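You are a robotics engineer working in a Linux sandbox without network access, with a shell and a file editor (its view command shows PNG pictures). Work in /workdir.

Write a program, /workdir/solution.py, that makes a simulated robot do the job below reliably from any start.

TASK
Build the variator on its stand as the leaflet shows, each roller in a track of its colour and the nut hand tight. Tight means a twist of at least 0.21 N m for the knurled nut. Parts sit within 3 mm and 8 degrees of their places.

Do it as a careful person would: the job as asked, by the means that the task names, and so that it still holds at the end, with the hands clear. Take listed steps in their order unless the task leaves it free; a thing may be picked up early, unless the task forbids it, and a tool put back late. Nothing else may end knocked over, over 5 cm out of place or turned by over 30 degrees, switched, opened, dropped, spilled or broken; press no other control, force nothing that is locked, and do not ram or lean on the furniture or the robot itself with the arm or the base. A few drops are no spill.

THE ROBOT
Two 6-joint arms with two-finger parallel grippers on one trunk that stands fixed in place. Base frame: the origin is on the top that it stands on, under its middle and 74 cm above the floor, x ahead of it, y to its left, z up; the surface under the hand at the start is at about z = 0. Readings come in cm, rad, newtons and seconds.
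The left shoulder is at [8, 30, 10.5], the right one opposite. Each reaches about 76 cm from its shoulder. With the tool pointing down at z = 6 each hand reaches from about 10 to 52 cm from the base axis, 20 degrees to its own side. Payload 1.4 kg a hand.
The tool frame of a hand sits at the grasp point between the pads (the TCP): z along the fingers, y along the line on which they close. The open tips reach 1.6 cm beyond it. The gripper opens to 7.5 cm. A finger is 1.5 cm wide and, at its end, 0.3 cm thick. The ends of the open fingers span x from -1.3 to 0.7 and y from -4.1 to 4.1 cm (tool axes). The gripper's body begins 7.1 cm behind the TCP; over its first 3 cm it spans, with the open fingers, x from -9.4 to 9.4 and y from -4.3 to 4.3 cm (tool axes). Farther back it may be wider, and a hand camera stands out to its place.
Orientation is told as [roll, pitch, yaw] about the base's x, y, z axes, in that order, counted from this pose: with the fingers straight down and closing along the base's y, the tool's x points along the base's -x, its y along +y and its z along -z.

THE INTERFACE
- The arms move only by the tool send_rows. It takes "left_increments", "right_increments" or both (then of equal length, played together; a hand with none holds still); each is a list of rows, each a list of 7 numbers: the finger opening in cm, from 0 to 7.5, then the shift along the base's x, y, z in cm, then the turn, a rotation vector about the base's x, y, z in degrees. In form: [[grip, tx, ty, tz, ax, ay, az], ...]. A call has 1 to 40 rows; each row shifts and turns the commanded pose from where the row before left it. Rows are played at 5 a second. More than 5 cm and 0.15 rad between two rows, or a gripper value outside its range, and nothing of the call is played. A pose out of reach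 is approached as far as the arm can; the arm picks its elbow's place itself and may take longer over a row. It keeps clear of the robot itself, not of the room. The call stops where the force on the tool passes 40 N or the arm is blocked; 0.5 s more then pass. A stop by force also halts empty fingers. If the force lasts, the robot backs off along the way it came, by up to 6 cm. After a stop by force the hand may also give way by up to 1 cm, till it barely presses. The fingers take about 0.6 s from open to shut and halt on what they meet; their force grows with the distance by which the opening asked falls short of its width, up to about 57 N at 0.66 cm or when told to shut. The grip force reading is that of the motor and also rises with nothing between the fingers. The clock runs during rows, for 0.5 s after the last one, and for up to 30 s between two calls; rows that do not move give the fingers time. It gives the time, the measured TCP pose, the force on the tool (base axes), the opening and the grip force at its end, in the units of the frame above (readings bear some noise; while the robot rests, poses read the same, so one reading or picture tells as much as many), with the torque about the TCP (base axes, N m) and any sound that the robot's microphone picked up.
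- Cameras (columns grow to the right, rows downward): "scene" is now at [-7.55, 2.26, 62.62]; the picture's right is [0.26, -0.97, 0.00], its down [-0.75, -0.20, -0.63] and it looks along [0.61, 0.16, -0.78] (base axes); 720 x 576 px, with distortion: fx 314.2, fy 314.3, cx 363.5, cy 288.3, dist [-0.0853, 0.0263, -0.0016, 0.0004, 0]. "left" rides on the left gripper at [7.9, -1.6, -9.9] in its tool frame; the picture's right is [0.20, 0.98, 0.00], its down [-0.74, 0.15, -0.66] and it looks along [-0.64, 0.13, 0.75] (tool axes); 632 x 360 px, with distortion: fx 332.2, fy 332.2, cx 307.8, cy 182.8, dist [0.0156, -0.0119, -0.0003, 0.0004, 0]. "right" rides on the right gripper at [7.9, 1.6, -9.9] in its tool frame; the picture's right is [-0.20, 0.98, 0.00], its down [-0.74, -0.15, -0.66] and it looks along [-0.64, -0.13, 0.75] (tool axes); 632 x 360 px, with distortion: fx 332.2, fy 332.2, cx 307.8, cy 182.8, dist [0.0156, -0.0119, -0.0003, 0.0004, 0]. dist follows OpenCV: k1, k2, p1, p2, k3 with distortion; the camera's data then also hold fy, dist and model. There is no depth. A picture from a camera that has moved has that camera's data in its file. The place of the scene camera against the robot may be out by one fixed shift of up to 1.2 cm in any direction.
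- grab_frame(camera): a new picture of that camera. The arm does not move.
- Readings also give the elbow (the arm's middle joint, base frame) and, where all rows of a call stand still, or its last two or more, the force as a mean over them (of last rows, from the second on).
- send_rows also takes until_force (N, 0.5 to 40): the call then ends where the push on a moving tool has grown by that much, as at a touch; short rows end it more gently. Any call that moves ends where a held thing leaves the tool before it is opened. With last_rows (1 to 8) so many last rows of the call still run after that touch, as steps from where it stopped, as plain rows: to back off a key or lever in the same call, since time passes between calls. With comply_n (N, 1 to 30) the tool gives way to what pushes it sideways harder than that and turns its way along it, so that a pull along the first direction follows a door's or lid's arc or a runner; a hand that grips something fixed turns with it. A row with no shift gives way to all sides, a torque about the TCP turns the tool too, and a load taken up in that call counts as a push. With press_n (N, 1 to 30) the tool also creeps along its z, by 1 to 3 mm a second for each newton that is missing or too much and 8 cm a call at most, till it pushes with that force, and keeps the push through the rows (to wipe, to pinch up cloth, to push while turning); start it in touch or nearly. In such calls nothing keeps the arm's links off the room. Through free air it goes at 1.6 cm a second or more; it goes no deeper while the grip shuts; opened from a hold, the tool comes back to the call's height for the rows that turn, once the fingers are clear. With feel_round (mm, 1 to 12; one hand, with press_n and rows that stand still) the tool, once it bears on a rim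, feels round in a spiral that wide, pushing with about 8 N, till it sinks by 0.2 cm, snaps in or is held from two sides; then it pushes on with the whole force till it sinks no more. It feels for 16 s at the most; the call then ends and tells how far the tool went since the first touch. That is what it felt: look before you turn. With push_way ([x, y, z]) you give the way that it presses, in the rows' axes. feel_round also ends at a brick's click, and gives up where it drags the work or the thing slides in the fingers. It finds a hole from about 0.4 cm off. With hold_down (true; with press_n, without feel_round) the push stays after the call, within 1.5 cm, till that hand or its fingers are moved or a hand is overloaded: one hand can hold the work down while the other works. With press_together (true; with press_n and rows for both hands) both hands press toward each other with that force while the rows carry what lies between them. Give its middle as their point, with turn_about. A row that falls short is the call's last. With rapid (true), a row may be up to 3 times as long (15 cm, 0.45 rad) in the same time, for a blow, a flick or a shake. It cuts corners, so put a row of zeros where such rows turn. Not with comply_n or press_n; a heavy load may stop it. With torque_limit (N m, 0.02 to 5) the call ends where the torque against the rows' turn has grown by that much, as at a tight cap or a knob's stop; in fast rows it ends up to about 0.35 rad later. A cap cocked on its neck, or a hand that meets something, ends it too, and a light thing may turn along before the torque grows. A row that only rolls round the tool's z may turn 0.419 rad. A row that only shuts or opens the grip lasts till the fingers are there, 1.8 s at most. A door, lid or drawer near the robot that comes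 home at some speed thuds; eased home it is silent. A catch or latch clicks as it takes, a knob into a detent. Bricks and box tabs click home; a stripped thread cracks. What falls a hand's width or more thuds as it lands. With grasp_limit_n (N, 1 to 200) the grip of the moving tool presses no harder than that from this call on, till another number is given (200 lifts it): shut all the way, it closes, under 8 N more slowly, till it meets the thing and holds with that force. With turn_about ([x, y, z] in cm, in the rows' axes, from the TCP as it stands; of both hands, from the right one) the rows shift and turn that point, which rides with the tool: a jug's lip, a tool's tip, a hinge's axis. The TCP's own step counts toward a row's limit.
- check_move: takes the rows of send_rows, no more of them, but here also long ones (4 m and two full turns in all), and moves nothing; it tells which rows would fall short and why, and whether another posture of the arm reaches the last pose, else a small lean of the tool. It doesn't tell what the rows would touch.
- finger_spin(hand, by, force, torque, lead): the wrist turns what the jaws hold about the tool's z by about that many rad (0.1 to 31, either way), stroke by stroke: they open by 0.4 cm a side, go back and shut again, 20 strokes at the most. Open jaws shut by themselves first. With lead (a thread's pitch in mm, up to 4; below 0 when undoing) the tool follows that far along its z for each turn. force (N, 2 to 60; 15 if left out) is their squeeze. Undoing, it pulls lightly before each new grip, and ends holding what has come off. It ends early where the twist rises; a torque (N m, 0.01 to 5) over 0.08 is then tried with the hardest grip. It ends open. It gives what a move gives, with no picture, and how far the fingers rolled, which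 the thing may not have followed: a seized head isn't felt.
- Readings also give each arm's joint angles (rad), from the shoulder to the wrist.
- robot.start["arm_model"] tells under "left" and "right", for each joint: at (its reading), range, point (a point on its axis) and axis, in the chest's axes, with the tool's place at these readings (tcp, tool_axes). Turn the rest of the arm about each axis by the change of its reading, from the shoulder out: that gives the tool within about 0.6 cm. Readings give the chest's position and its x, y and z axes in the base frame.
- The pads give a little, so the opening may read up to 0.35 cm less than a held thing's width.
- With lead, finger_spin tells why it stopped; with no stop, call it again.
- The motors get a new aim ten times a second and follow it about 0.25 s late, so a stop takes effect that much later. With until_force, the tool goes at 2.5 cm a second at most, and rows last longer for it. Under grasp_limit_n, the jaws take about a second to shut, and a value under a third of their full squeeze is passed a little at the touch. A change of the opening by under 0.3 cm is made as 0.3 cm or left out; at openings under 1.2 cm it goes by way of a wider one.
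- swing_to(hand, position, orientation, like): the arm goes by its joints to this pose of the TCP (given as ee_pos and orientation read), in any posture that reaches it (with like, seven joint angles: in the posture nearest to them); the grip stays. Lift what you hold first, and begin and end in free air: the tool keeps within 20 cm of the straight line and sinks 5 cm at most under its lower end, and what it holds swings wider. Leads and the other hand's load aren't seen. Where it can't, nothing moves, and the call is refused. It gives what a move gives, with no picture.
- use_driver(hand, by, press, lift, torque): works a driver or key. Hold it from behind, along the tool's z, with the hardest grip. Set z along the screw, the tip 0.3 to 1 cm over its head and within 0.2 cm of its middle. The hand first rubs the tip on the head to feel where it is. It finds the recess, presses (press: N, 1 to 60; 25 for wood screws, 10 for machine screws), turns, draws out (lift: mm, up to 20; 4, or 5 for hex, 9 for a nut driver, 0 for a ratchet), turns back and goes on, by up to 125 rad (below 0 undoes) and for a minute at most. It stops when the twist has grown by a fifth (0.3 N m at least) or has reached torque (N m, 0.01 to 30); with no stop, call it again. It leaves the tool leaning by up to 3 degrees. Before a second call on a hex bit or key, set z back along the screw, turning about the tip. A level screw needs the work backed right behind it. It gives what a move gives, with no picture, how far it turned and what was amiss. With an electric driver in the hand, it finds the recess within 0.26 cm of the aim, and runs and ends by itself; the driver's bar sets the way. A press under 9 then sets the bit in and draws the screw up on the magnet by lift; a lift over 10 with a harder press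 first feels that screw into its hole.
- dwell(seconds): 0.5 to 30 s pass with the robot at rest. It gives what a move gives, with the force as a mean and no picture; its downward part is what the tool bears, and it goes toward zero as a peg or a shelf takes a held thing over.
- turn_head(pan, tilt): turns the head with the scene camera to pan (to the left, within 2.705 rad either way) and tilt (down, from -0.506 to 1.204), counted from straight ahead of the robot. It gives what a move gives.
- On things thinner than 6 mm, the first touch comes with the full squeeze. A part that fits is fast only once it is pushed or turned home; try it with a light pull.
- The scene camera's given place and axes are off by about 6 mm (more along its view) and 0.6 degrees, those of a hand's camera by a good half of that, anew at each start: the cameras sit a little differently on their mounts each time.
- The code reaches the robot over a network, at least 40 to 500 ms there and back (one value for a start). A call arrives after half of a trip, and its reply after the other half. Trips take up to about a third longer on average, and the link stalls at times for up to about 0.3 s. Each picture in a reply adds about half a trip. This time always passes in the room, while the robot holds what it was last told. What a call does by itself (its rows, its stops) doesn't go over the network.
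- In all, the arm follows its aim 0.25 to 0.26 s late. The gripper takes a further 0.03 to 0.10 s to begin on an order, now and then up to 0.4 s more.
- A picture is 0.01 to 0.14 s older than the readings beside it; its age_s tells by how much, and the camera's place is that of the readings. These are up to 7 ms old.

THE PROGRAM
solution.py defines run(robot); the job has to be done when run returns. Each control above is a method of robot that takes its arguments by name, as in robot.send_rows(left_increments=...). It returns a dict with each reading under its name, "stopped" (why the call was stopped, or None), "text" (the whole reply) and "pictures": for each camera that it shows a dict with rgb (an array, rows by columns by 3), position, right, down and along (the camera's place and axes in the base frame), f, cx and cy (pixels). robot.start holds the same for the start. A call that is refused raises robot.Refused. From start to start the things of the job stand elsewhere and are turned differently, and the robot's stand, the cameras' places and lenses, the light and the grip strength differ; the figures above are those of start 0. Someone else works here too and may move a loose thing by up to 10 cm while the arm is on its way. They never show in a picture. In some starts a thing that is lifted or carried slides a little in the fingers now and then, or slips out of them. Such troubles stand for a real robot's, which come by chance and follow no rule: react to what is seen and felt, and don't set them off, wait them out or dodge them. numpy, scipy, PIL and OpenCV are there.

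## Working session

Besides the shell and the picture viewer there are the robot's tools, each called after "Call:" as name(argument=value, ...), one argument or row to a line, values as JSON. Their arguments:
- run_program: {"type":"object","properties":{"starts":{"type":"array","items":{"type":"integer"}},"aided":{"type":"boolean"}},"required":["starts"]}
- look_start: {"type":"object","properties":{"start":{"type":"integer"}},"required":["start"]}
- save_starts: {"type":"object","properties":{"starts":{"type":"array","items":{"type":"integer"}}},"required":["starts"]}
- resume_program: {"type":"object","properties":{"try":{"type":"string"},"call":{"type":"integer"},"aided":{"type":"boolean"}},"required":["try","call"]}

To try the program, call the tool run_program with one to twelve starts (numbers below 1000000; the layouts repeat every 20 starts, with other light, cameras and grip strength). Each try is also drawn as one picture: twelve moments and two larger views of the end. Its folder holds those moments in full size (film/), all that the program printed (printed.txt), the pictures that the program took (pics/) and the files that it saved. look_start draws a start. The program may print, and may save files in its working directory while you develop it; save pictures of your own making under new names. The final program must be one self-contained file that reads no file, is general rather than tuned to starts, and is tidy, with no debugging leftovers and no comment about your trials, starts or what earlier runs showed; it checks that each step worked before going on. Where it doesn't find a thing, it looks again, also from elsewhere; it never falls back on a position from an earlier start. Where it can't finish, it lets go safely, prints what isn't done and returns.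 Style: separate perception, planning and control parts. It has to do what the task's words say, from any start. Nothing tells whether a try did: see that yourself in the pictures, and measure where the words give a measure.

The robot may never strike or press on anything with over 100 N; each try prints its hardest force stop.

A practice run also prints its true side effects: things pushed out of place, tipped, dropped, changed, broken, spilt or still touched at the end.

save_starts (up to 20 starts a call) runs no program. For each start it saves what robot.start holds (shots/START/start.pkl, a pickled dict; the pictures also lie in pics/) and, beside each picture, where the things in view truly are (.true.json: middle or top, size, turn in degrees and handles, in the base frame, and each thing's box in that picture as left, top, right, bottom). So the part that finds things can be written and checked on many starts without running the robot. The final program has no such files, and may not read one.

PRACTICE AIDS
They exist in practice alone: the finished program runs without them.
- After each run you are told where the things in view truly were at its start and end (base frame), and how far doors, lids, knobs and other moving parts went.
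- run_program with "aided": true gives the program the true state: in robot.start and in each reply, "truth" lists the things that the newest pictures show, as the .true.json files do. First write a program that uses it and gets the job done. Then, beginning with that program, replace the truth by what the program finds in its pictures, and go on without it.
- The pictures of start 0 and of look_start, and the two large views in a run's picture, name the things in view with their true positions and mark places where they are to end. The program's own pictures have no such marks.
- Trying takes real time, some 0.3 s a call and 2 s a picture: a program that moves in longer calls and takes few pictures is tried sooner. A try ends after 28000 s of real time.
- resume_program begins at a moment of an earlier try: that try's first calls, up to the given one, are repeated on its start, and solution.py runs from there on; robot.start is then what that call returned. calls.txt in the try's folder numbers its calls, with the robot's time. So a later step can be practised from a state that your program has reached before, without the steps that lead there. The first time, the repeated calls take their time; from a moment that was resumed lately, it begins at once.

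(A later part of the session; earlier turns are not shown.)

```bash
cd /workdir/dev; cat src/j_job.py
```

```text
# ======================================================================================
# Control: handling the parts
# ======================================================================================

HOVER = 1.8  # the hand looks at a part from this far over its grip
NUDGES = 0.1 * np.array([(0, 0), (0, 0), (1, 0), (-1, 0), (0, 1), (0, -1), (2, 0), (-2, 0)])  # ahead and to the left
LIGHT_GRIP = 12  # N: enough to run the nut down
TIGHTEN, PROOF = 0.38, 0.25  # N m: the nut is tightened with the first and must not give under the second


class Handler:
    """Takes parts, sets them down and puts them in their seats."""

    def __init__(self, cell, lookout):
        self.cell, self.lookout = cell, lookout

    def take(self, arm, kind, pose, plan):
        """Grips the part that lies at `pose` and lifts it clear."""
        closing = (pose @ plan.grip)[:3, 1]
        up = unit(UP - closing[2] * closing)
        arm.order = plan.width + 1.4
        self.cell.go(arm, shift(HOVER * up) @ pose @ plan.grip)
        picture = self.cell.look(arm)
        fit = sight_again(picture, kind.shape, pose, spread(0.4, 0.12, 1.5, 4), 0.8)
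        note('  hover', fit.score, step_between(pose, fit.pose, kind.shape.middle) * DEG, show=(picture, [(kind.shape, fit.pose)]))  # DEBUG
        if fit.score < 0.3:
            raise Setback(f"the {kind.name} is not where it was")
        goal = fit.pose @ plan.grip
        arm.order = plan.width + 1.0
        arm.line(shift(up) @ goal)
        arm.settle(shift(up) @ goal, 0.1, 2)
        arm.line(goal, 0.3, free=False)
        note('  at grip', arm.miss(goal) * DEG)  # DEBUG
        arm.fingers(SHUT)
        arm.load = Load(kind, centred(inv(arm.pose) @ fit.pose, inv(plan.grip), kind.shape.middle), plan.width)
        note('  shut', arm.width, arm.miss(goal) * DEG)  # DEBUG
        if arm.holds():
            arm.line(shift(HOVER * up) @ goal, 0.5)
        if not arm.holds():
            raise Setback(f"the fingers missed the {kind.name}")
        self._sight_load(arm)

    def _sight_load(self, arm):
        """Looks how the part lies between the fingers; returns the picture."""
        picture, shape = self.cell.look(arm), arm.load.kind.shape
        fit = sight_held(picture, shape, arm.load.pose)
        note('  held', fit.score, show=(picture, [(shape, picture.tool @ fit.pose)]))  # DEBUG
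        arm.load.pose = fit.pose
        picture.screens[shape] = picture.tool @ fit.pose
        return picture

    def _aim(self, arm, seat, reach):
        """Looks at the held part and at the assembly; returns the tool pose that seats the part."""
        self.lookout.register(self._sight_load(arm), reach)
        return self.cell.stand @ seat @ inv(arm.load.pose)

    def insert(self, arm, step, seat):
        """Lowers the held part into its seat, trying a little to each side if it catches."""
        cell, over = self.cell, shift(0, 0, step.entry + 0.35)
        cell.go(arm, cell.stand @ seat @ inv(arm.load.pose), over=True)
        goal = self._aim(arm, seat, 1.5)
        if cell.around().crowding(shift(0, 0, 0.1) @ goal, Gripper(arm.width)) == np.inf:
            raise Setback(f"the {step.kind.name} has slid too far in the fingers")
        cell.go(arm, over @ goal)
        for nudge in NUDGES:
            goal = self._aim(arm, seat, 0.4)
            goal = shift(apply(spin(heading(-goal[:3, 0])), np.r_[nudge, 0])) @ goal
            arm.settle(over @ goal, 0.04, 6)
            note('    settled', nudge, arm.miss(over @ goal) * DEG)  # DEBUG
            if arm.lower(goal) < step.slack:
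                return
            arm.line(over @ goal, 0.4)
        raise Setback(f"the {step.kind.name} does not go in")

    def set_down(self, arm, goal):
        """Puts the held part down at `goal` on the table."""
        tool = goal @ inv(arm.load.pose)
        self.cell.go(arm, shift(0, 0, 1.2) @ tool)
        arm.lower(tool)
        arm.let_go()

    def start_thread(self, arm):
        """Gives the nut, which the hand holds on the shaft's end, its first turn under a light push."""
        start, arm.load = shift(0, 0, -0.35) @ arm.pose, None
        arm.twist([screwed(start, self.cell.stand, a) for a in np.linspace(0.1, FIRST_TURN, 10)], 0.2)

    def tighten(self, step):
        """Runs the nut down the thread with a light grip, then tightens it and tries it."""
        cell, seat = self.cell, step.seats[0]
        side, stroke = plan_stroke(cell.models, cell.stand @ seat, step.entry, cell.around())
        arm, height = cell.arms[side], step.entry
        note('  stroke', side, len(stroke), np.degrees(np.arccos(-stroke[0][2, 2])))  # DEBUG
        stroke = inv(cell.stand) @ stroke
        arm.order = step.kind.width + 1.1
        cell.go(arm, shift(0, 0, height) @ cell.stand @ stroke[0])
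        drops = [shift(0, 0, -drop) for drop in np.linspace(0, 0.15, len(stroke))]
        for count in range(int(12 * 2 * pi / (0.11 * len(stroke)))):
            if count % 4 == 0:
                height = self.lookout.nut_height(arm, seat, height)
            if self._stroke(arm, shift(0, 0, height) @ cell.stand @ drops @ stroke, LIGHT_GRIP, 0.15) is not None:
                break
        if self.lookout.nut_height(arm, seat, 0.1) > 0.3:
            raise Setback("the nut does not run down the thread")
        slow = [screwed(cell.stand @ stroke[0], cell.stand, a) for a in np.arange(38) * 0.012]
        for _ in range(8):
            if self._stroke(arm, slow, 200, TIGHTEN) is not None:
                gave = self._stroke(arm, slow, 200, PROOF)
                note('  proof', gave)  # DEBUG
                if gave is not None and gave < radians(3):
                    arm.rise()
                    return
        raise Setback("the nut does not come tight")

    @staticmethod
    def _stroke(arm, poses, grip, torque):
        """Grips the nut, turns it through the poses, opens and goes back.

        Returns the angle at which the twist reached `torque`, or None if it did not.
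        """
        opening, width = arm.order, KINDS["nut"].width
        arm.line(poses[0])
        arm.fingers(SHUT, grip)
        if abs(arm.width - width) > 0.5:
            raise Setback("the fingers missed the nut")
        start = arm.pose
        met = arm.twist(poses[1:], torque)
        angle = abs(step_between(start, arm.pose)[5])
        note('    stroke', met, np.degrees(angle), arm.miss(poses[-1])[:3], arm.reply[arm.side + '_torque'])  # DEBUG
        arm.fingers(opening)
        reached = np.argmin([norm(arm.miss(pose)[3:]) for pose in poses])
        arm.follow(poses[reached::-1], hold=0)
        return angle if met else None

    def free_hands(self):
        """Sets down what a hand still holds, and lifts the hands clear."""
        cell = self.cell
        for arm in cell.arms.values():
            if arm.holds():
                arm.rise()
                load = arm.load
                plan = plan_setting_down(cell.models, load.kind, [(arm.side, inv(load.pose), load.width, 0.0)],
                                         cell.spots(load.kind), cell.around())
                if not plan:
                    raise Trouble(f"there is no room to set the {load.kind.name} down")
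                self.set_down(arm, plan.goal)
            elif arm.order == SHUT:
                arm.let_go()


# ======================================================================================
# The job
# ======================================================================================

ATTEMPTS = 8


class Job:
    def __init__(self, robot):
        self.cell = Cell(robot)
        self.lookout = Lookout(self.cell)
        self.handler = Handler(self.cell, self.lookout)
        self.wanted = {name: 3 if kind.shape in (*ROLLERS, SLIDE) else 1 for name, kind in KINDS.items()}

    def prepare(self):
        """Finds the stand and calibrates both arms on it."""
        todo = list(self.cell.arms.values())
        for _ in range(4):
            try:
                self.lookout.find_stand()
                while todo:
                    self.lookout.calibrate(todo[-1])
                    todo.pop()
                return
            except Setback as setback:
                print(f"Again: {setback}.")
        raise Trouble("the arms cannot be calibrated on the stand")

    def attempt(self, step, again):
        """One go at one part. Returns its pose in the stand's frame once it is seen in a seat."""
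        cell, kind = self.cell, step.kind
        self.handler.free_hands()
        self.lookout.survey(self.wanted)
        pose = self.lookout.find(step, again)
        there = inv(cell.stand) @ pose
        if kind.shape is NUT and norm(there[:3, 3] - step.seats[0][:3, 3] - 0.5 * UP) < 0.9 and tilt_of(there) < 0.1:
            seat = step.seats[0]
        elif step.seat_of(there) is not None:
            return there
        elif (seat := self.carry(step, pose)) is None:
            return None
        if kind.shape is NUT:
            self.handler.tighten(step)
        return self.lookout.confirm(step, seat)

    def carry(self, step, pose):
        """Brings the part from `pose` to a seat, which is returned, or else to a spot where it lies better."""
        cell, kind = self.cell, step.kind
        planner = Planner(cell.models, kind, [cell.stand @ seat for seat in step.seats], step.entry + 0.35,
                          cell.around(but=apply(pose, kind.shape.middle)))
        plan = planner.direct(pose) or planner.staged(pose, cell.spots(kind))
        if not plan:
            raise Setback(f"no hand can take the {kind.name} as it lies")
        arm = cell.arms[plan.side]
        note('plan', kind.name, plan.side, plan.seat, plan.cost, 'lean', np.degrees(np.arccos(-(np.array([pose, plan.goal]) @ plan.grip)[:, 2, 2])), plan.goal[:3, 3], arm.model.solve(np.array([pose, plan.goal]) @ plan.grip)[0].ravel())  # DEBUG
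        self.handler.take(arm, kind, pose, plan)
        if plan.seat is None:
            self.handler.set_down(arm, plan.goal)
            return None
        self.handler.insert(arm, step, step.seats[plan.seat])
        if kind.shape is NUT:
            self.handler.start_thread(arm)
        arm.let_go()
        return step.seats[plan.seat]

    def fit_one(self, step):
        again = False
        for _ in range(ATTEMPTS):
            try:
                pose = self.attempt(step, again)
            except Setback as setback:
                print(f"Again: {setback}.")
                note('SETBACK', setback)  # DEBUG
                pose, again = None, True
            if pose is not None:
                seat = step.seat_of(pose)
                step.fill(seat)
                pose = seat @ spin(heading((inv(seat) @ pose)[:3, 0]))
                self.cell.assembly = Assembly(self.cell.assembly.pieces + [(step.kind.shape, pose)])
                self.wanted[step.kind.name] -= 1
                return pose
        raise Trouble(f"the {step.kind.name} could not be fitted")

    def run(self):
        self.prepare()
        bush, pulley = first_steps(heading(self.cell.stand[:3, 3] - self.cell.models["right"].base))
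        self.fit_one(bush)
        for step in later_steps(self.fit_one(pulley)):
            while step.places:
                self.fit_one(step)

    def withdraw(self):
        """Empties the hands and takes them out of the way."""
        for _ in range(3):
            try:
                self.handler.free_hands()
                for arm in self.cell.arms.values():
                    self.cell.park(arm)
                return
            except (Setback, Trouble) as reason:
                print(f"While withdrawing: {reason}.")


def run(robot):
    job = Job(robot)
    try:
        job.run()
        print("The variator is built.")
    except Trouble as trouble:
        missing = ", ".join(f"{count} x {name}" for name, count in job.wanted.items() if count)
        print(f"Not done: {trouble}. Still to be fitted: {missing}.")
    job.withdraw()
```

```bash
cd /workdir/dev; cat src/b_shapes.py
```

```text
# ======================================================================================
# Shapes of the parts and of the gripper
# ======================================================================================

SKIN = 0.03  # solids are this much smaller than their edges, which so stay in sight


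def arc(radius, z, spacing, start=0.0, end=2 * pi):
    """Points and tangents along a level arc."""
    count = max(2, round(radius * (end - start) / spacing))
    a = start + (np.arange(count) + 0.5) / count * (end - start)
    return np.c_[radius * np.cos(a), radius * np.sin(a), z + 0 * a, -np.sin(a), np.cos(a), 0 * a]


def chain(corners, spacing):
    """Points and tangents along straight edges."""
    rows = []
    corners = np.array(corners, float)
    for a, b in zip(corners, corners[1:]):
        count = max(1, round(norm(b - a) / spacing))
        rows += [np.r_[a + (k + 0.5) / count * (b - a), (b - a) / norm(b - a)] for k in range(count)]
    return np.array(rows)


def mirrored(*edges):
    edges = np.vstack(edges)
    return np.vstack([edges, edges * [1, -1, 1, 1, -1, 1]])


def placed(pose, edges):
    return np.c_[apply(pose, edges[:, :3]), edges[:, 3:] @ pose[:3, :3].T]


def repeated(edges, count, start=0.0):
    return np.vstack([placed(spin(start + a), edges) for a in angles(count)])


def sector(points, count, start=0.0):
    """Distance along and beside the nearest of `count` spokes."""
    x, y = points[..., 0], points[..., 1]
    a = wrap(np.arctan2(y, x) - start, 2 * pi / count)
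    radius = np.hypot(x, y)
    return radius * np.cos(a), np.abs(radius * np.sin(a))


def within(values, low, high):
    return (values > low + SKIN) & (values < high - SKIN)


def tube(points, inner, outer, bottom, top):
    radius = np.hypot(points[..., 0], points[..., 1])
    return within(radius, inner, outer) & within(points[..., 2], bottom, top)


@dataclass
class Colour:
    """Red against green and yellow against blue, as log ratios; lightness is counted from the mat's."""
    tint: tuple
    width: float
    darkest: float = -9.0
    lightest: float = 9.0

    def likeness(self, colours, shade=0.0):
        off = ((colours[..., :2] - np.float32(self.tint)) ** 2).sum(-1) / self.width ** 2
        beyond = np.clip(colours[..., 2], self.darkest - shade, self.lightest + shade) - colours[..., 2]
        return np.exp(-off / 2 - (beyond / 0.15) ** 2)


MAT, WOOD = Colour((-0.25, 0.03), 0.08), Colour((0.16, 0.37), 0.07)
RED, BLUE = Colour((0.85, 0.5), 0.25), Colour((-0.31, -0.7), 0.25)
BRASS, GOLD = Colour((0.12, 0.61), 0.09), Colour((0.25, 1.1), 0.22)
SLATE, STEEL = Colour((-0.04, -0.09), 0.06), Colour((0.02, 0.08), 0.1, lightest=0.4)
WHITE = Colour((0.03, 0.1), 0.1, darkest=0.25)


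class Shape:
    """A part as sharp edges, round walls (radius, bottom, top) and a test for its inside.

    These three are given with the round walls about z; `frame` turns them into the part's axes.
    The colour is looked for all over the part or, if its walls mirror what is around, at the points of `face`.
    """

    def __init__(self, colour, edges, walls, solid, frame=np.eye(4), face=None):
        self.colour, self.edges, self.walls, self.solid, self.frame = colour, np.vstack(edges), walls, solid, frame
        rings = [arc(radius, z, 0.3) for radius, bottom, top in walls for z in np.arange(top, bottom, -0.4)]
        self.cloud = apply(frame, np.vstack([self.edges] + rings)[:, :3])
        self.middle = np.array([0, 0, (self.cloud[:, 2].min() + self.cloud[:, 2].max()) / 2])
        self.half_height = np.ptp(self.cloud[:, 2]) / 2
        self.radius = norm(self.cloud - self.middle, axis=1).max()
        lattice = self.middle + self.radius * np.array(list(product(np.linspace(-1, 1, 20), repeat=3)))
        flesh = apply(frame, lattice[solid(lattice)] if face is None else face)
        self.flesh = flesh[::len(flesh) // 90 + 1]

    def outline(self, eye):
        """The edges together with the outlines of the round walls as seen from `eye`."""
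        eye = apply(self.frame.T, eye)
        rows = [self.edges]
        for (radius, bottom, top), side in product(self.walls, (1, -1)):
            a = heading(eye) + side * np.arccos(min(radius / (norm(eye[:2]) + 1e-9), 1))
            x, y = radius * np.cos(a), radius * np.sin(a)
            rows.append(chain([(x, y, bottom), (x, y, top)], 0.2))
        return placed(self.frame, np.vstack(rows))

    def hides(self, points, eye):
        """Which of the points lie behind this shape."""
        ways = eye - points
        ways /= norm(ways, axis=1)[:, None]
        nearest = np.einsum("ij,ij->i", self.middle - points, ways)
        half = self.radius ** 2 - norm(self.middle - points, axis=1) ** 2 + nearest ** 2
        met = np.flatnonzero(half > 0)
        first = np.maximum(nearest[met] - np.sqrt(half[met]), 0.15)
        along = first[:, None] + np.arange(0, 2 * self.radius, 0.09)
        hidden = np.zeros(len(points), bool)
        hidden[met] = self.solid(apply(self.frame.T, points[met, None] + along[..., None] * ways[met, None])).any(1)
        return hidden


def stand_shape():
    def solid(p):
        return (tube(p, -1, 7.5, 0, 1.7) | tube(p, -1, 7.1, 0, 2.14) | tube(p, -1, 1.83, 0, 3.0)
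                | tube(p, -1, 0.72, 0, 8.2) | tube(p, -1, 0.58, 0, 9.15))
    edges = [arc(7.5, 1.7, 0.55), arc(7.1, 2.14, 0.55), arc(1.83, 3.0, 0.25), arc(0.49, 9.25, 0.15)]
    return Shape(SLATE, edges, [(0.72, 3.1, 8.0), (0.61, 8.4, 9.1)], solid)


def bush_shape():
    edges = [arc(1.14, 4.0, 0.2), arc(0.78, 3.95, 0.2), arc(1.19, 0.03, 0.2)]
    return Shape(STEEL, edges, [(1.2, 0.1, 3.9)], lambda p: tube(p, 0.78, 1.19, 0, 3.95),
                 face=arc(0.98, 4.0, 0.3)[:, :3])


def pulley_shape():
    """Ribs at 0, 120 and 240 degrees; tracks at 30 degrees and every 60 from there."""
    def solid(p):
        along, beside = sector(p, 3)
        out, across = sector(p, 6, pi / 6)
        return (tube(p, 1.2, 5.62, 0.6, 1.04) | tube(p, 4.89, 5.2, 0.6, 3.44) | tube(p, 1.2, 1.7, 0, 2.76)
                | within(along, 4.05, 5.11) & within(beside, -1, 0.19) & within(p[..., 2], 1, 4.9)
                | within(out, 1.6, 4.9) & within(across, 0.8, 1.04) & within(p[..., 2], 1, 2.21))
    rib = mirrored(chain([(4.05, 0.19, 3.5), (4.05, 0.19, 4.9), (5.11, 0.19, 4.9), (5.11, 0.19, 3.5)], 0.28))
    track = mirrored(chain([(2.1, 0.8, 2.21), (4.6, 0.8, 2.21)], 0.4),
                     chain([(2.1, 1.04, 2.21), (4.6, 1.04, 2.21)], 0.4),
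                     chain([(4.12, 0, 1.66), (4.12, 0.75, 1.66)], 0.4),
                     chain([(4.87, 0, 2.43), (4.87, 0.75, 2.43)], 0.4))
    edges = [arc(5.64, 1.04, 0.6), arc(5.2, 3.44, 0.45), arc(4.89, 3.44, 0.45), arc(1.7, 2.76, 0.3),
             arc(1.2, 2.76, 0.3), repeated(rib, 3), repeated(track, 6, pi / 6)]
    return Shape(STEEL, edges, [], solid)


def plate_shape():
    """Notches at 0, 120 and 240 degrees, each in a level land between the sloping ramps."""
    def solid(p):
        along, beside = sector(p, 3)
        ramp = np.interp(np.hypot(along, beside), [1.8, 4.65], [1.6, 0.34])
        top = np.maximum(ramp, 1.6 - 2.2 * np.maximum(beside - 1.05, 0))
        notch = (along > 3.44) & (beside < 0.7)
        return tube(p, 0.735, 1.38, 1.4, 2.6) | tube(p, 0.735, 4.58, top - 0.35, top) & ~notch
    notch = mirrored(chain([(3.48, 0, 1.61), (3.48, 0.66, 1.61), (4.55, 0.66, 1.61)], 0.17))
    rim = arc(4.65, 0.34, 0.25, 0.42, 2 * pi / 3 - 0.42)
    edges = [arc(1.38, 2.6, 0.22), arc(0.735, 2.55, 0.18), arc(1.38, 1.61, 0.28),
             repeated(notch, 3), repeated(rim, 3)]
    return Shape(BRASS, edges, [(1.38, 1.75, 2.55)], solid)


def roller_shape(colour):
    """Its axis is y, and its origin its middle."""
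    edges = [arc(r, z, 0.2) for r in (0.95, 0.73, 0.436) for z in (-0.75, 0.75)]
    return Shape(colour, edges, [(1.0, -0.65, 0.65)], lambda p: tube(p, -1, 0.97, -0.75, 0.75), turn(pi / 2, 0, 0))


def slide_shape():
    """A head on a narrower stem; the slot opens toward +x."""
    def solid(p):
        x, y, z = p[..., 0], np.abs(p[..., 1]), p[..., 2]
        body = within(y, -1, 0.64) & within(z, 0, 1.5) | within(y, -1, 0.95) & within(z, 0.62, 1.5)
        return within(x, -0.6, 0.6) & body & ~((y < 0.232 + SKIN) & (x > -0.175 - SKIN))
    edges = [chain([(-0.6, 0, z), (-0.6, y, z), (0.6, y, z), (0.6, 0.232, z), (-0.175, 0.232, z),
                    (-0.175, 0, z)], 0.18) for y, z in ((0.95, 1.5), (0.64, 0))]
    edges += [chain([(x, 0.95, 1.5), (x, 0.95, 0.62), (x, 0.64, 0.62), (x, 0.64, 0)], 0.18) for x in (-0.6, 0.6)]
    edges += [chain([(-0.6, 0.95, 0.62), (0.6, 0.95, 0.62)], 0.18), chain([(0.6, 0.232, 0), (0.6, 0.232, 1.5)], 0.18)]
    return Shape(WHITE, [mirrored(*edges)], [], solid)


def nut_shape():
    edges = [arc(1.53, 1.5, 0.22), arc(0.62, 1.47, 0.16), arc(1.55, 0.3, 0.22)]
    return Shape(GOLD, edges, [(1.58, 0.4, 1.4)], lambda p: tube(p, 0.62, 1.55, 0.3, 1.47))


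STAND, BUSH, PULLEY, PLATE = stand_shape(), bush_shape(), pulley_shape(), plate_shape()
ROLLERS = RED_ROLLER, BLUE_ROLLER = roller_shape(RED), roller_shape(BLUE)
SLIDE, NUT = slide_shape(), nut_shape()


class Assembly:
    """The stand and the parts on it as one shape; `pieces` are (shape, pose in the stand's frame)."""

    middle = np.array([0.0, 0.0, 5.0])

    def __init__(self, pieces):
        self.pieces = pieces
        self.cloud = np.vstack([apply(pose, shape.cloud) for shape, pose in pieces])

    def outline(self, eye):
        return np.vstack([placed(pose, shape.outline(apply(inv(pose), eye))) for shape, pose in self.pieces])

    def hides(self, points, eye):
        hidden = np.zeros(len(points), bool)
        for shape, pose in self.pieces[::-1]:
            hidden[~hidden] = shape.hides(apply(inv(pose), points[~hidden]), apply(inv(pose), eye))
        return hidden


FINGERTIP = np.array([0, 0, 1.55])
FINGER_BACK = [(0.55, 0.01, 1.5), (0.55, 0.28, 1.5), (0.56, 0.75, -1.2), (0.56, 2.38, -5.08)]
FINGER_BLADE = [(0.55, 0.01, 1.5), (-0.58, 0.03, 1.55), (-1.83, 0.03, 0.12), (-3.23, 0.13, -1.4), (-5.2, 0.26, -3.6)]
# Sections through a finger: z, the far x (the near one is 0.58), the inner and the outer y.
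FINGER_SECTIONS = [(1.55, -0.6, 0, 0.28), (-1.2, -3.1, 0.1, 0.75), (-5.1, -6.7, 0.3, 2.4), (-7.1, -8.6, 0.3, 2.7)]
PALM = np.array([*product((-9.4, 9.4), (-4.4, 4.4), (-7.1, -16)), *product([11.5], (-3.5, 3.5), (-9.5, -13))])


class Gripper:
    """The fingers at one opening and the body behind them, as convex pieces in the tool frame."""

    middle = np.zeros(3)

    def __init__(self, opening):
        self.opening = opening
        rings = [np.array([(x, y + opening / 2, z) for x in (far, 0.58) for y in (inner, outer)])
                 for z, far, inner, outer in FINGER_SECTIONS]
        pieces = [np.vstack(pair) * [1, side, 1] for pair in zip(rings, rings[1:]) for side in (1, -1)] + [PALM]
        self.corners = np.vstack(pieces)
        self.faces = [np.unique(ConvexHull(p).equations.round(4), axis=0) for p in pieces]

    def clearance(self, points):
        """Roughly the least distance to the points; below 0 where one is inside."""
        return min(((points @ f[:, :3].T + f[:, 3]).max(1).min(initial=9) for f in self.faces))

    def hides(self, points, eye, margin=0.06):
        hidden = np.zeros(len(points), bool)
        ways = eye - points
        points = points + 0.25 * ways / norm(ways, axis=1)[:, None]
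        for faces in self.faces[:-1]:
            here = points @ faces[:, :3].T + faces[:, 3] - margin
            there = faces[:, :3] @ eye + faces[:, 3] - margin
            cut = here / (here - there + 1e-12)
            enter = np.where(here > 0, np.where(there > 0, 2, cut), 0).max(1)
            hidden |= enter < np.where(there > 0, cut, 1).min(1)
        return hidden

    def outline(self, eye):
        rows = []
        for side in (1, -1):
            edges = [chain(FINGER_BACK[:2], 0.09), chain(FINGER_BACK[1:], 0.2)]
            if self.opening / 2 - side * eye[1] > 0.6:
                edges.append(chain(FINGER_BLADE, 0.28))
            rows.append((np.vstack(edges) + [0, self.opening / 2, 0, 0, 0, 0]) * [1, side, 1, 1, side, 1])
        return np.vstack(rows)


@dataclass(eq=False)
class Kind:
    """How a kind of part may lie about and how it is held. Upright, its z points up."""
    name: str
    shape: Shape
    width: float  # between the fingers
    floor: float  # the height on the part down to which the fingers reach
    headings: np.ndarray  # of the gripper in the part's frame; at 0 it closes along y
    attitudes: list  # the ways in which it may be found lying


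def tilted(tilts, count):
    return [spin(a) @ turn(0, radians(tilt), 0) @ spin(-a) for tilt in tilts for a in angles(count)]


def attitudes(rests, yaws):
    return [spin(a) @ rest for rest in rests for a in yaws]


LEVEL = [np.eye(4)]
ON_EACH_FACE = LEVEL + tilted([90], 4) + [turn(pi, 0, 0)]
KINDS = {kind.name: kind for kind in (
    Kind("bush", BUSH, 2.4, 2.6, angles(12), LEVEL + tilted([90], 24)),
    Kind("pulley", PULLEY, 3.4, 2.05, angles(6) + pi / 3,
         [t @ spin(a) for t in LEVEL + tilted([7], 6) + tilted([14], 10) for a in angles(12, 2 * pi / 3)]),
    Kind("red roller", RED_ROLLER, 1.5, 0.25, angles(2), attitudes(LEVEL, angles(12, pi)) + [turn(pi / 2, 0, 0)]),
    Kind("blue roller", BLUE_ROLLER, 1.5, 0.25, angles(2), attitudes(LEVEL, angles(12, pi)) + [turn(pi / 2, 0, 0)]),
    Kind("ramp plate", PLATE, 2.76, 1.75, angles(12),
         [t @ spin(a) for t in LEVEL + tilted([9], 8) for a in angles(12, 2 * pi / 3)]),
    Kind("slide piece", SLIDE, 1.9, 0.75, angles(2), attitudes(ON_EACH_FACE, angles(24))),
    Kind("nut", NUT, 3.2, 0.45, angles(12), LEVEL + tilted([15, 30, 45], 10) + tilted([90], 24)),
)}
```

```bash
cd /workdir/dev; cat src/c_fitting.py src/d_sighting.py src/e_survey.py
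```

```text
# ======================================================================================
# Perception: fitting a shape to the edges in pictures
# ======================================================================================

WAYS = 8  # edge directions that the coarse search tells apart


class Picture:
    """An undistorted picture with its camera's pose and what stands in the way of the view."""

    def __init__(self, data):
        self.focal = np.array([data["f"], data.get("fy", data["f"])], float)
        self.centre = np.array([data["cx"], data["cy"]], float)
        lens = np.array([[self.focal[0], 0, self.centre[0]], [0, self.focal[1], self.centre[1]], [0, 0, 1]])
        self.rgb = cv2.undistort(np.ascontiguousarray(data["rgb"]), lens, np.array(data.get("dist", [0] * 5), float))
        axes = Rotation.from_matrix(np.c_[data["right"], data["down"], data["along"]]).as_matrix()
        self.pose = pose_of(axes, data["position"])
        self.screens = {}  # the poses of the shapes that may hide a part
        log = np.log(cv2.GaussianBlur(self.rgb.astype(np.float32), (0, 0), 0.6) + 20)
        red, green, blue = cv2.split(log)
        channels = cv2.merge([log.mean(2), 2 * (red - green), 0.75 * (red + green) - 1.5 * blue])
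        self.slopes = [cv2.Scharr(channels, -1, *way, scale=1 / 32) for way in ((1, 0), (0, 1))]
        self.colours = self._colours()

    def _colours(self):
        """The tint and lightness of each pixel, balanced on the green mat."""
        red, green, blue = cv2.split(np.log(cv2.GaussianBlur(self.rgb.astype(np.float32), (0, 0), 0.6) + 8))
        colours = cv2.merge([red - green, (red + green) / 2 - blue, (red + green + blue) / 3])
        mat = colours[(colours[..., 0] < -0.13) & (np.abs(colours[..., 1]) < 0.25) & (colours[..., 2] > 3.3)]
        if len(mat) < 1500:
            return colours - np.float32([0, 0, np.percentile(colours[..., 2], 70) - 0.4])
        return colours - np.float32(np.median(mat, 0) - [*MAT.tint, 0])

    def project(self, points):
        local = apply(inv(self.pose), points)
        return local[..., :2] / np.maximum(local[..., 2:], 0.1) * self.focal + self.centre

    def shows(self, pixels, border=3):
        size = np.array(self.rgb.shape[1::-1])
        return ((pixels >= border) & (pixels < size - 1 - border)).all(-1)

    def on_level(self, pixels, height):
        """Where the rays through the pixels meet the level plane at this height."""
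        flat = (np.asarray(pixels) - self.centre) / self.focal
        rays = np.concatenate([flat, np.ones_like(flat[..., :1])], -1) @ self.pose[:3, :3].T
        return self.pose[:3, 3] + rays * (height - self.pose[2, 3]) / np.minimum(rays[..., 2:], -1e-3)

    def sample(self, image, pixels):
        pixels = np.asarray(pixels, np.float32)
        return cv2.remap(image, pixels[..., 0], pixels[..., 1], cv2.INTER_LINEAR)

    @staticmethod
    def _contrast(slopes, normals):
        across = ((slopes[0] * normals[..., :1] + slopes[1] * normals[..., 1:]) ** 2).sum(-1)
        strength = np.sqrt(across) * (across / ((slopes[0] ** 2 + slopes[1] ** 2).sum(-1) + 1e-9)) ** 2
        return strength / (strength + 0.04)

    def contrast(self, pixels, normals):
        """From 0 to 1: how clear an edge with this normal is at these pixels."""
        return self._contrast([self.sample(s, pixels) for s in self.slopes], normals)

    def contrast_maps(self, slack):
        """For each edge direction, the best contrast within `slack` pixels, less what is usual there."""
        disc = cv2.getStructuringElement(cv2.MORPH_ELLIPSE, (2 * slack + 1,) * 2)
        maps = [cv2.dilate(self._contrast(self.slopes, np.float32([np.cos(a), np.sin(a)])), disc)
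                for a in angles(WAYS, pi)]
        return np.array([m - 0.5 * cv2.GaussianBlur(m, (0, 0), 4 * slack + 2) for m in maps])

    def in_sight(self, points, screens=None):
        """The indices of the points that are in the picture and not hidden."""
        keep = np.flatnonzero(self.shows(self.project(points)))
        for screen, place in (self.screens if screens is None else screens).items():
            keep = keep[~screen.hides(apply(inv(place), points[keep]), apply(inv(place), self.pose[:3, 3]))]
        return keep

    def colours_of(self, shape, pose):
        """The colours that lie within the shape's outline, glare apart."""
        points = apply(pose, shape.flesh)
        keep = self.in_sight(points, {screen: place for screen, place in self.screens.items() if screen is not shape})
        columns, rows = self.project(points[keep]).round().astype(int).T
        return self.colours[rows, columns][self.rgb[rows, columns].max(1, initial=0) < 250]

    def edges_of(self, shape, pose):
        """The shape's edge points that are in sight, with their pixels and normals."""
        edges = shape.outline(apply(inv(pose), self.pose[:3, 3]))
        points = apply(pose, edges[:, :3])
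        pixels = self.project(points)
        ways = self.project(apply(pose, edges[:, :3] + 0.01 * edges[:, 3:])) - pixels
        keep = self.in_sight(points, {} if isinstance(shape, Gripper) else {**self.screens, shape: pose})
        normals = np.c_[-ways[:, 1], ways[:, 0]] / (norm(ways, axis=1)[:, None] + 1e-12)
        return points[keep], pixels[keep], normals[keep]

    def match(self, pixels, normals, window):
        """The distance to the likeliest edge along each normal, and that edge's contrast."""
        offsets = np.arange(-window, window + 0.01, 0.2)
        profile = self.contrast(pixels[:, None] + offsets[:, None] * normals[:, None], normals[:, None])
        peaks = np.zeros_like(profile)
        peaks[:, 1:-1] = (profile[:, 1:-1] >= profile[:, :-2]) & (profile[:, 1:-1] > profile[:, 2:])
        best = (profile * peaks * np.exp(-(offsets / window) ** 2)).argmax(1)
        return offsets[best], (profile * peaks)[np.arange(len(best)), best]


@dataclass
class Fit:
    pose: np.ndarray
    score: float


def spread(across, height, tilt, yaw, axes=np.eye(3)):
    """Weights for a step away from an expected pose, given how far it may be off (cm, degrees)."""
    return spread_by_axis([across, across, height], [tilt, tilt, yaw], axes)


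def spread_by_axis(shifts, turns, axes):
    root = np.diag(1 / np.r_[shifts, radians(turns)]) @ np.kron(np.eye(2), axes.T)
    return root.T @ root


def support(pictures, shape, pose):
    """From 0 to 1: how well the pictures bear out the shape at this pose."""
    total, count = 0.0, 8
    for picture in pictures:
        _, pixels, normals = picture.edges_of(shape, pose)
        if len(pixels):
            distance, contrast = picture.match(pixels, normals, 2)
            total, count = total + (contrast * np.exp(-(distance / 1.3) ** 2)).sum(), count + len(pixels)
    return total / count * (colour_match(pictures, shape, pose) if isinstance(shape, Shape) else 1)


def colour_match(pictures, shape, pose):
    """From 0.3 to 1: how far the pictures have the shape's colour within its outline."""
    colours = np.vstack([picture.colours_of(shape, pose) for picture in pictures])
    return min(1.0, 0.3 + 1.4 * (shape.colour.likeness(colours, shade=0.6).sum() + 1) / (len(colours) + 2))


def refine(pictures, shape, pose, weights, expected=None, windows=(4, 3, 2, 2)):
    """Moves the shape till its edges lie on those of the pictures; `weights` tie it to `expected`."""
    expected = pose if expected is None else expected
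    middle = shape.middle
    for window in windows:
        rows = []
        for picture in pictures:
            points, pixels, normals = picture.edges_of(shape, pose)
            if len(points):
                local = apply(inv(picture.pose), points)
                slope = normals * picture.focal / local[:, 2:]
                slope = np.c_[slope, -(slope * local[:, :2]).sum(1) / local[:, 2]] @ picture.pose[:3, :3].T
                rows.append(np.c_[slope, np.cross(points - apply(pose, middle), slope),
                                  np.c_[picture.match(pixels, normals, window)]])
        if not rows:
            return Fit(pose, 0.0)
        rows = np.vstack(rows)
        jacobian, distance, contrast = rows[:, :6], rows[:, 6], rows[:, 7]
        pull, step = weights @ step_between(pose, expected, middle), np.zeros(6)
        for _ in range(5):
            trust = contrast / (1 + ((distance - jacobian @ step) * 4 / window) ** 2)
            step = np.linalg.solve(jacobian.T * trust @ jacobian + weights, jacobian.T @ (trust * distance) + pull)
        pose = moved(pose, step, middle)
    return Fit(pose, support(pictures, shape, pose))


def search(pictures, shape, guesses, shifts, step, weights, keep=6):
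    """Tries each guess at each shift (`step` cm apart), refines the best and returns them, best first."""
    picture = pictures[-1]
    scale = picture.focal[0] / norm(guesses[0][:3, 3] - picture.pose[:3, 3])
    slack = max(1, round(0.5 * step * scale))
    maps = picture.contrast_maps(slack)
    maps[:, [0, -1]] = maps[:, :, [0, -1]] = 0
    last = np.array(picture.rgb.shape[1::-1]) - 1
    local_shifts = np.float32(shifts @ picture.pose[:3, :3])
    found = []
    for guess in guesses:
        points, _, normals = picture.edges_of(shape, guess)
        if len(points) < 8:
            continue
        every = len(points) // 160 + 1
        local = np.float32(apply(inv(picture.pose), points[::every])) + local_shifts[:, None]
        u, v = (np.clip(local[..., k] / local[..., 2] * np.float32(picture.focal[k]) + np.float32(picture.centre[k] + 0.5),
                        0, last[k]).astype(np.int32) for k in (0, 1))
        way = np.round(heading(normals[::every].T) / pi * WAYS).astype(int) % WAYS
        scores = maps[way, v, u].sum(1) / (len(way) + 8)
        found.append(Fit(shift(shifts[scores.argmax()]) @ guess, scores.max()))
    found.sort(key=lambda fit: -fit.score)
    windows = (2 * slack + 2, slack + 2, 3, 2, 2)
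    fits = [refine(pictures, shape, fit.pose, weights, windows=windows) for fit in found[:keep]]
    return sorted(fits, key=lambda fit: -fit.score) or [Fit(guesses[0], 0.0)]


# ======================================================================================
# Perception: what the hand cameras show
# ======================================================================================

def sight_fingers(pictures, mount):
    """The camera's true pose in the tool frame, from the outlines of the fingers."""
    for picture in pictures:
        picture.pose = mount
    shifts = np.vstack([grid(1.0, 0.1, mount[:3, :2].T) + depth * mount[:3, 2] for depth in np.arange(-1.5, 1.6, 0.3)])
    fit = search(pictures, pictures[-1].gripper, [np.eye(4)], shifts, 0.1, spread(0.4, 0.4, 0.2, 0.2))[0]
    return inv(fit.pose) @ mount


def sight_stand(picture, expected, reach):
    """The bare stand in one picture, whose own pose may be off by up to `reach`."""
    guesses = [expected @ t for t in LEVEL + tilted([4], 6)]
    shifts = np.vstack([grid(reach, reach / 8) + height * UP for height in np.linspace(-reach, reach, 5) * 0.7])
    return search([picture], STAND, guesses, shifts, reach / 8, spread(3, 3, 6, 1), keep=4)[0]


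def sight_again(picture, shape, expected, weights, reach=0.5, yaws=(0,)):
    """A thing that should be within `reach` of where it was seen before."""
    step = max(0.1, reach / 30)
    found = search([picture], shape, [expected @ spin(a) for a in yaws], grid(reach, step), step, weights, keep=2)[0]
    return max(found, refine([picture], shape, expected, weights), key=lambda fit: fit.score)


def sight_assembly(picture, assembly, stand, reach, yaws=(0,)):
    """The assembly, which stands level on the mat near `stand`."""
    level = shift(*stand[:2, 3], 0) @ spin(heading(stand[:3, 0]))
    return sight_again(picture, assembly, level, spread(0.4, 0.2, 0.4, 3), reach, yaws)


def upright(kind, pose):
    """Of the poses that look the same, the one with z most nearly up."""
    if kind.shape in ROLLERS:
        return pose @ turn(0, np.arctan2(pose[2, 0], pose[2, 2]), 0)
    if kind.shape is BUSH and pose[2, 2] < 0:
        return pose @ shift(BUSH.middle) @ turn(pi, 0, 0) @ shift(-BUSH.middle)
    return pose


def sight_loose(picture, kind, place, reach, ray=None):
    """Fits, the best first, of a part that lies anyhow with its middle near `place`, or near `ray` through there."""
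    shape = kind.shape
    guesses = [shift(place) @ attitude @ shift(-shape.middle) for attitude in kind.attitudes]
    step = 0.3 if shape.radius > 3 else 0.15
    shifts = grid(reach, step)
    if ray is not None:
        shifts = np.vstack([shifts + depth * ray for depth in np.arange(-2.4, 2.5, 0.4)])
    return search([picture], shape, guesses, shifts, step, spread(1.5, 0.8, 6, 15), keep=10)


def sight_twice(first, second, kind, fits):
    """The part of which `first` gave these fits: where the two lines of sight meet, lying as suits both pictures."""
    shape, pictures = kind.shape, (first, second)
    place = apply(fits[0].pose, shape.middle)
    others = sight_loose(second, kind, place, 0.6, unit(place - first.pose[:3, 3]))
    places = [place, apply(others[0].pose, shape.middle)]
    pairs = [[sight_again(picture, shape, shift(at) @ pose_of(fit.pose[:3, :3]) @ shift(-shape.middle),
                          spread(0.4, 0.4, 3, 4), 0.4) for picture, at in zip(pictures, places)]
             for fit in fits[:3] + others[:3]]
    pair = max(pairs, key=lambda pair: pair[0].score + pair[1].score)
    places = [apply(fit.pose, shape.middle) for fit in pair]
    rays = [unit(at - picture.pose[:3, 3]) for picture, at in zip(pictures, places)]
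    trusts = [np.eye(3) - 0.93 * np.outer(ray, ray) for ray in rays]
    place = np.linalg.solve(sum(trusts), sum(trust @ at for trust, at in zip(trusts, places)))
    half = step_between(pair[0].pose, pair[1].pose, shape.middle)[3:] / 2
    pose = upright(kind, moved(pair[0].pose, np.r_[place - places[0], half], shape.middle))
    flat = levelled(pose, shape.middle)
    if norm(step_between(pose, flat)[3:]) * shape.radius < 0.13:
        pose = flat
    apart = abs(unit(np.cross(*rays)) @ (places[1] - places[0]))
    return Fit(pose, np.sqrt(pair[0].score * pair[1].score) * (apart < 0.9))


def sight_held(picture, shape, grip):
    """The pose in the tool frame of the part between the fingers; it may have slid or swung."""
    tool = picture.tool
    expected, axes = tool @ grip, tool[:3, :3]
    weights = spread_by_axis([0.2, 0.03, 0.15], [0.7, 5, 1], axes)
    stayed = refine([picture], shape, expected, weights)
    pads = apply(inv(grip), FINGERTIP - [0, 0, 0.4])
    swings = [0] if shape in ROLLERS else radians(range(-32, 33, 8))
    guesses = [moved(expected, np.r_[0, 0, 0, swing * axes[:, 1]], pads) for swing in swings]
    slid = search([picture], shape, guesses, grid(1.0, 0.1, axes.T[[0, 2]]), 0.1, weights, keep=4)[0]
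    fit = slid if slid.score > 1.2 * stayed.score + 0.02 else stayed
    note('    held fits', stayed.score, slid.score, step_between(grip, inv(tool) @ stayed.pose, shape.middle) * DEG, step_between(grip, inv(tool) @ slid.pose, shape.middle) * DEG)  # DEBUG
    return Fit(inv(tool) @ fit.pose, fit.score)


def centred(held, planned, middle):
    """Where a part that lay at `held` in the tool frame ends up once the fingers have shut on it."""
    step = step_between(planned, held, middle)
    return moved(planned, step * [1, 0, 1, 0, 1, 0], middle)


# ======================================================================================
# Perception: the table from afar
# ======================================================================================

BOARD_TOP = 0.9
BENCH = 50  # the things of this job lie no farther than this to either side of the stand
ARMS_SHADOW = (16, 27)  # nearer than this x and beyond this y, the scene picture shows the parked arms


@dataclass(eq=False)
class Lead:
    """A patch in a picture that may be a loose part; `place` would be its middle."""
    kind: Kind
    place: np.ndarray

    @property
    def cloud(self):
        return self.kind.shape.cloud[::3] - self.kind.shape.middle + self.place


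def disc(radius):
    return cv2.getStructuringElement(cv2.MORPH_ELLIPSE, (2 * round(radius * TopView.SCALE) + 1,) * 2)


def ring(radius):
    return disc(radius) - cv2.erode(disc(radius), None, borderValue=0)


def mean_over(image, mask):
    return cv2.filter2D(image, -1, mask / mask.sum())


class TopView:
    """A picture laid flat on a level plane, as if taken from straight above."""

    SCALE = 5  # pixels to the cm

    def __init__(self, picture, ground=BOARD_TOP, uprights=None):
        """The scene picture shows the `uprights` itself; for one from a hand they are given."""
        x, y = np.mgrid[9:62:1 / self.SCALE, -62:66:1 / self.SCALE]
        self.picture, self.ground = picture, ground
        self.points = np.dstack([x, y, 0 * x + ground])
        self.pixels = picture.project(self.points)
        self.seen = picture.shows(self.pixels)
        self.colours = picture.sample(picture.colours, self.pixels)
        self.uprights = self._uprights() if uprights is None else uprights
        self.ignored = (self.uprights > 0) | (uprights is None) & (x < ARMS_SHADOW[0]) & (np.abs(y) > ARMS_SHADOW[1])

    def likeness(self, colour):
        return np.float32(colour.likeness(self.colours) * self.seen)

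    def _uprights(self):
        """The leaflets and walls: large pale regions that reach the back of the table, and all behind them."""
        x, y = self.points[..., 0], self.points[..., 1]
        pale = (self.likeness(WHITE) > 0.3) | (self.likeness(STEEL) > 0.3) & (y < -45)
        pale = cv2.morphologyEx(np.uint8(pale & (x > 22)), cv2.MORPH_OPEN, disc(0.8))
        count, labels, stats, _ = cv2.connectedComponentsWithStats(pale)
        reach = stats[:, cv2.CC_STAT_TOP] + stats[:, cv2.CC_STAT_HEIGHT]
        chosen = (stats[:, cv2.CC_STAT_AREA] > 30 * self.SCALE ** 2) & (reach > 0.9 * len(pale)) & (np.arange(count) > 0)
        return np.maximum.accumulate(np.uint8(chosen[labels]))

    def fences(self):
        """Points on the leaflets and walls, which rise from the rims of their regions and lean back."""
        rim = self.points[cv2.dilate(self.uprights, disc(0.2)) > self.uprights][::6]
        return np.vstack([rim + [0.2 * z - 0.3, 0, z] for z in np.arange(0, 26, 2.0)])

    def patches(self, colour, radius, height, count):
        """The places, at this height, of the round patches of this colour, the clearest first."""
        likeness = self.likeness(colour)
        inside = mean_over(likeness, disc(radius))
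        if radius < 2:
            around = ring(2 * radius + 0.2)
            strength = inside - 0.4 * cv2.dilate(inside, around) - 1.2 * mean_over(inside, around)
        else:
            strength = inside - mean_over(likeness, ring(1.4 * radius))
        strength[self.ignored | (strength < cv2.dilate(strength, disc(max(radius, 1.2))))] = 0
        peaks = np.argwhere(strength > 0.05)
        peaks = peaks[np.argsort(-strength[tuple(peaks.T)])][:count]
        return [self.picture.on_level(self.pixels[i, j], height) for i, j in peaks]

    def stand(self):
        """The stand's pose, or None."""
        fits = [search([self.picture], STAND, [shift(*place[:2], 0)], grid(3, 0.25), 0.25,
                       spread(3, 0.01, 0.01, 1))[0] for place in self.patches(SLATE, 7.2, 2.0, 3)]
        best = max(fits, key=lambda fit: fit.score, default=Fit(None, 0.0))
        return shift(*best.pose[:2, 3], 0) if best.score > 0.25 else None

    def leads(self, kind, stand):
        """Where parts of this kind may lie, the likeliest first."""
        shape = kind.shape
        radius = 0.92 * norm(shape.cloud[:, :2], axis=1).max() if shape.radius > 1.5 else 0.9
        found = self.patches(shape.colour, radius, self.ground + shape.half_height, 30)
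        return [Lead(kind, place) for place in found
                if abs(place[1] - stand[1, 3]) < BENCH and len(self.picture.in_sight(place[None]))]

    def free_spots(self, radius):
        """Places with plain mat or plain board for `radius` all round them."""
        light = cv2.GaussianBlur(self.colours[..., 2], (0, 0), 1)
        plain = cv2.morphologyEx(light, cv2.MORPH_GRADIENT, disc(0.4)) < 0.22
        spots = []
        for colour, height in ((MAT, 0.0), (WOOD, BOARD_TOP)):
            free = cv2.erode(np.uint8(plain & (self.likeness(colour) > 0.3)), disc(radius)) > 0
            spots += [np.r_[point[:2], height] for point in self.points[::10, ::10][free[::10, ::10]]]
        return spots
```

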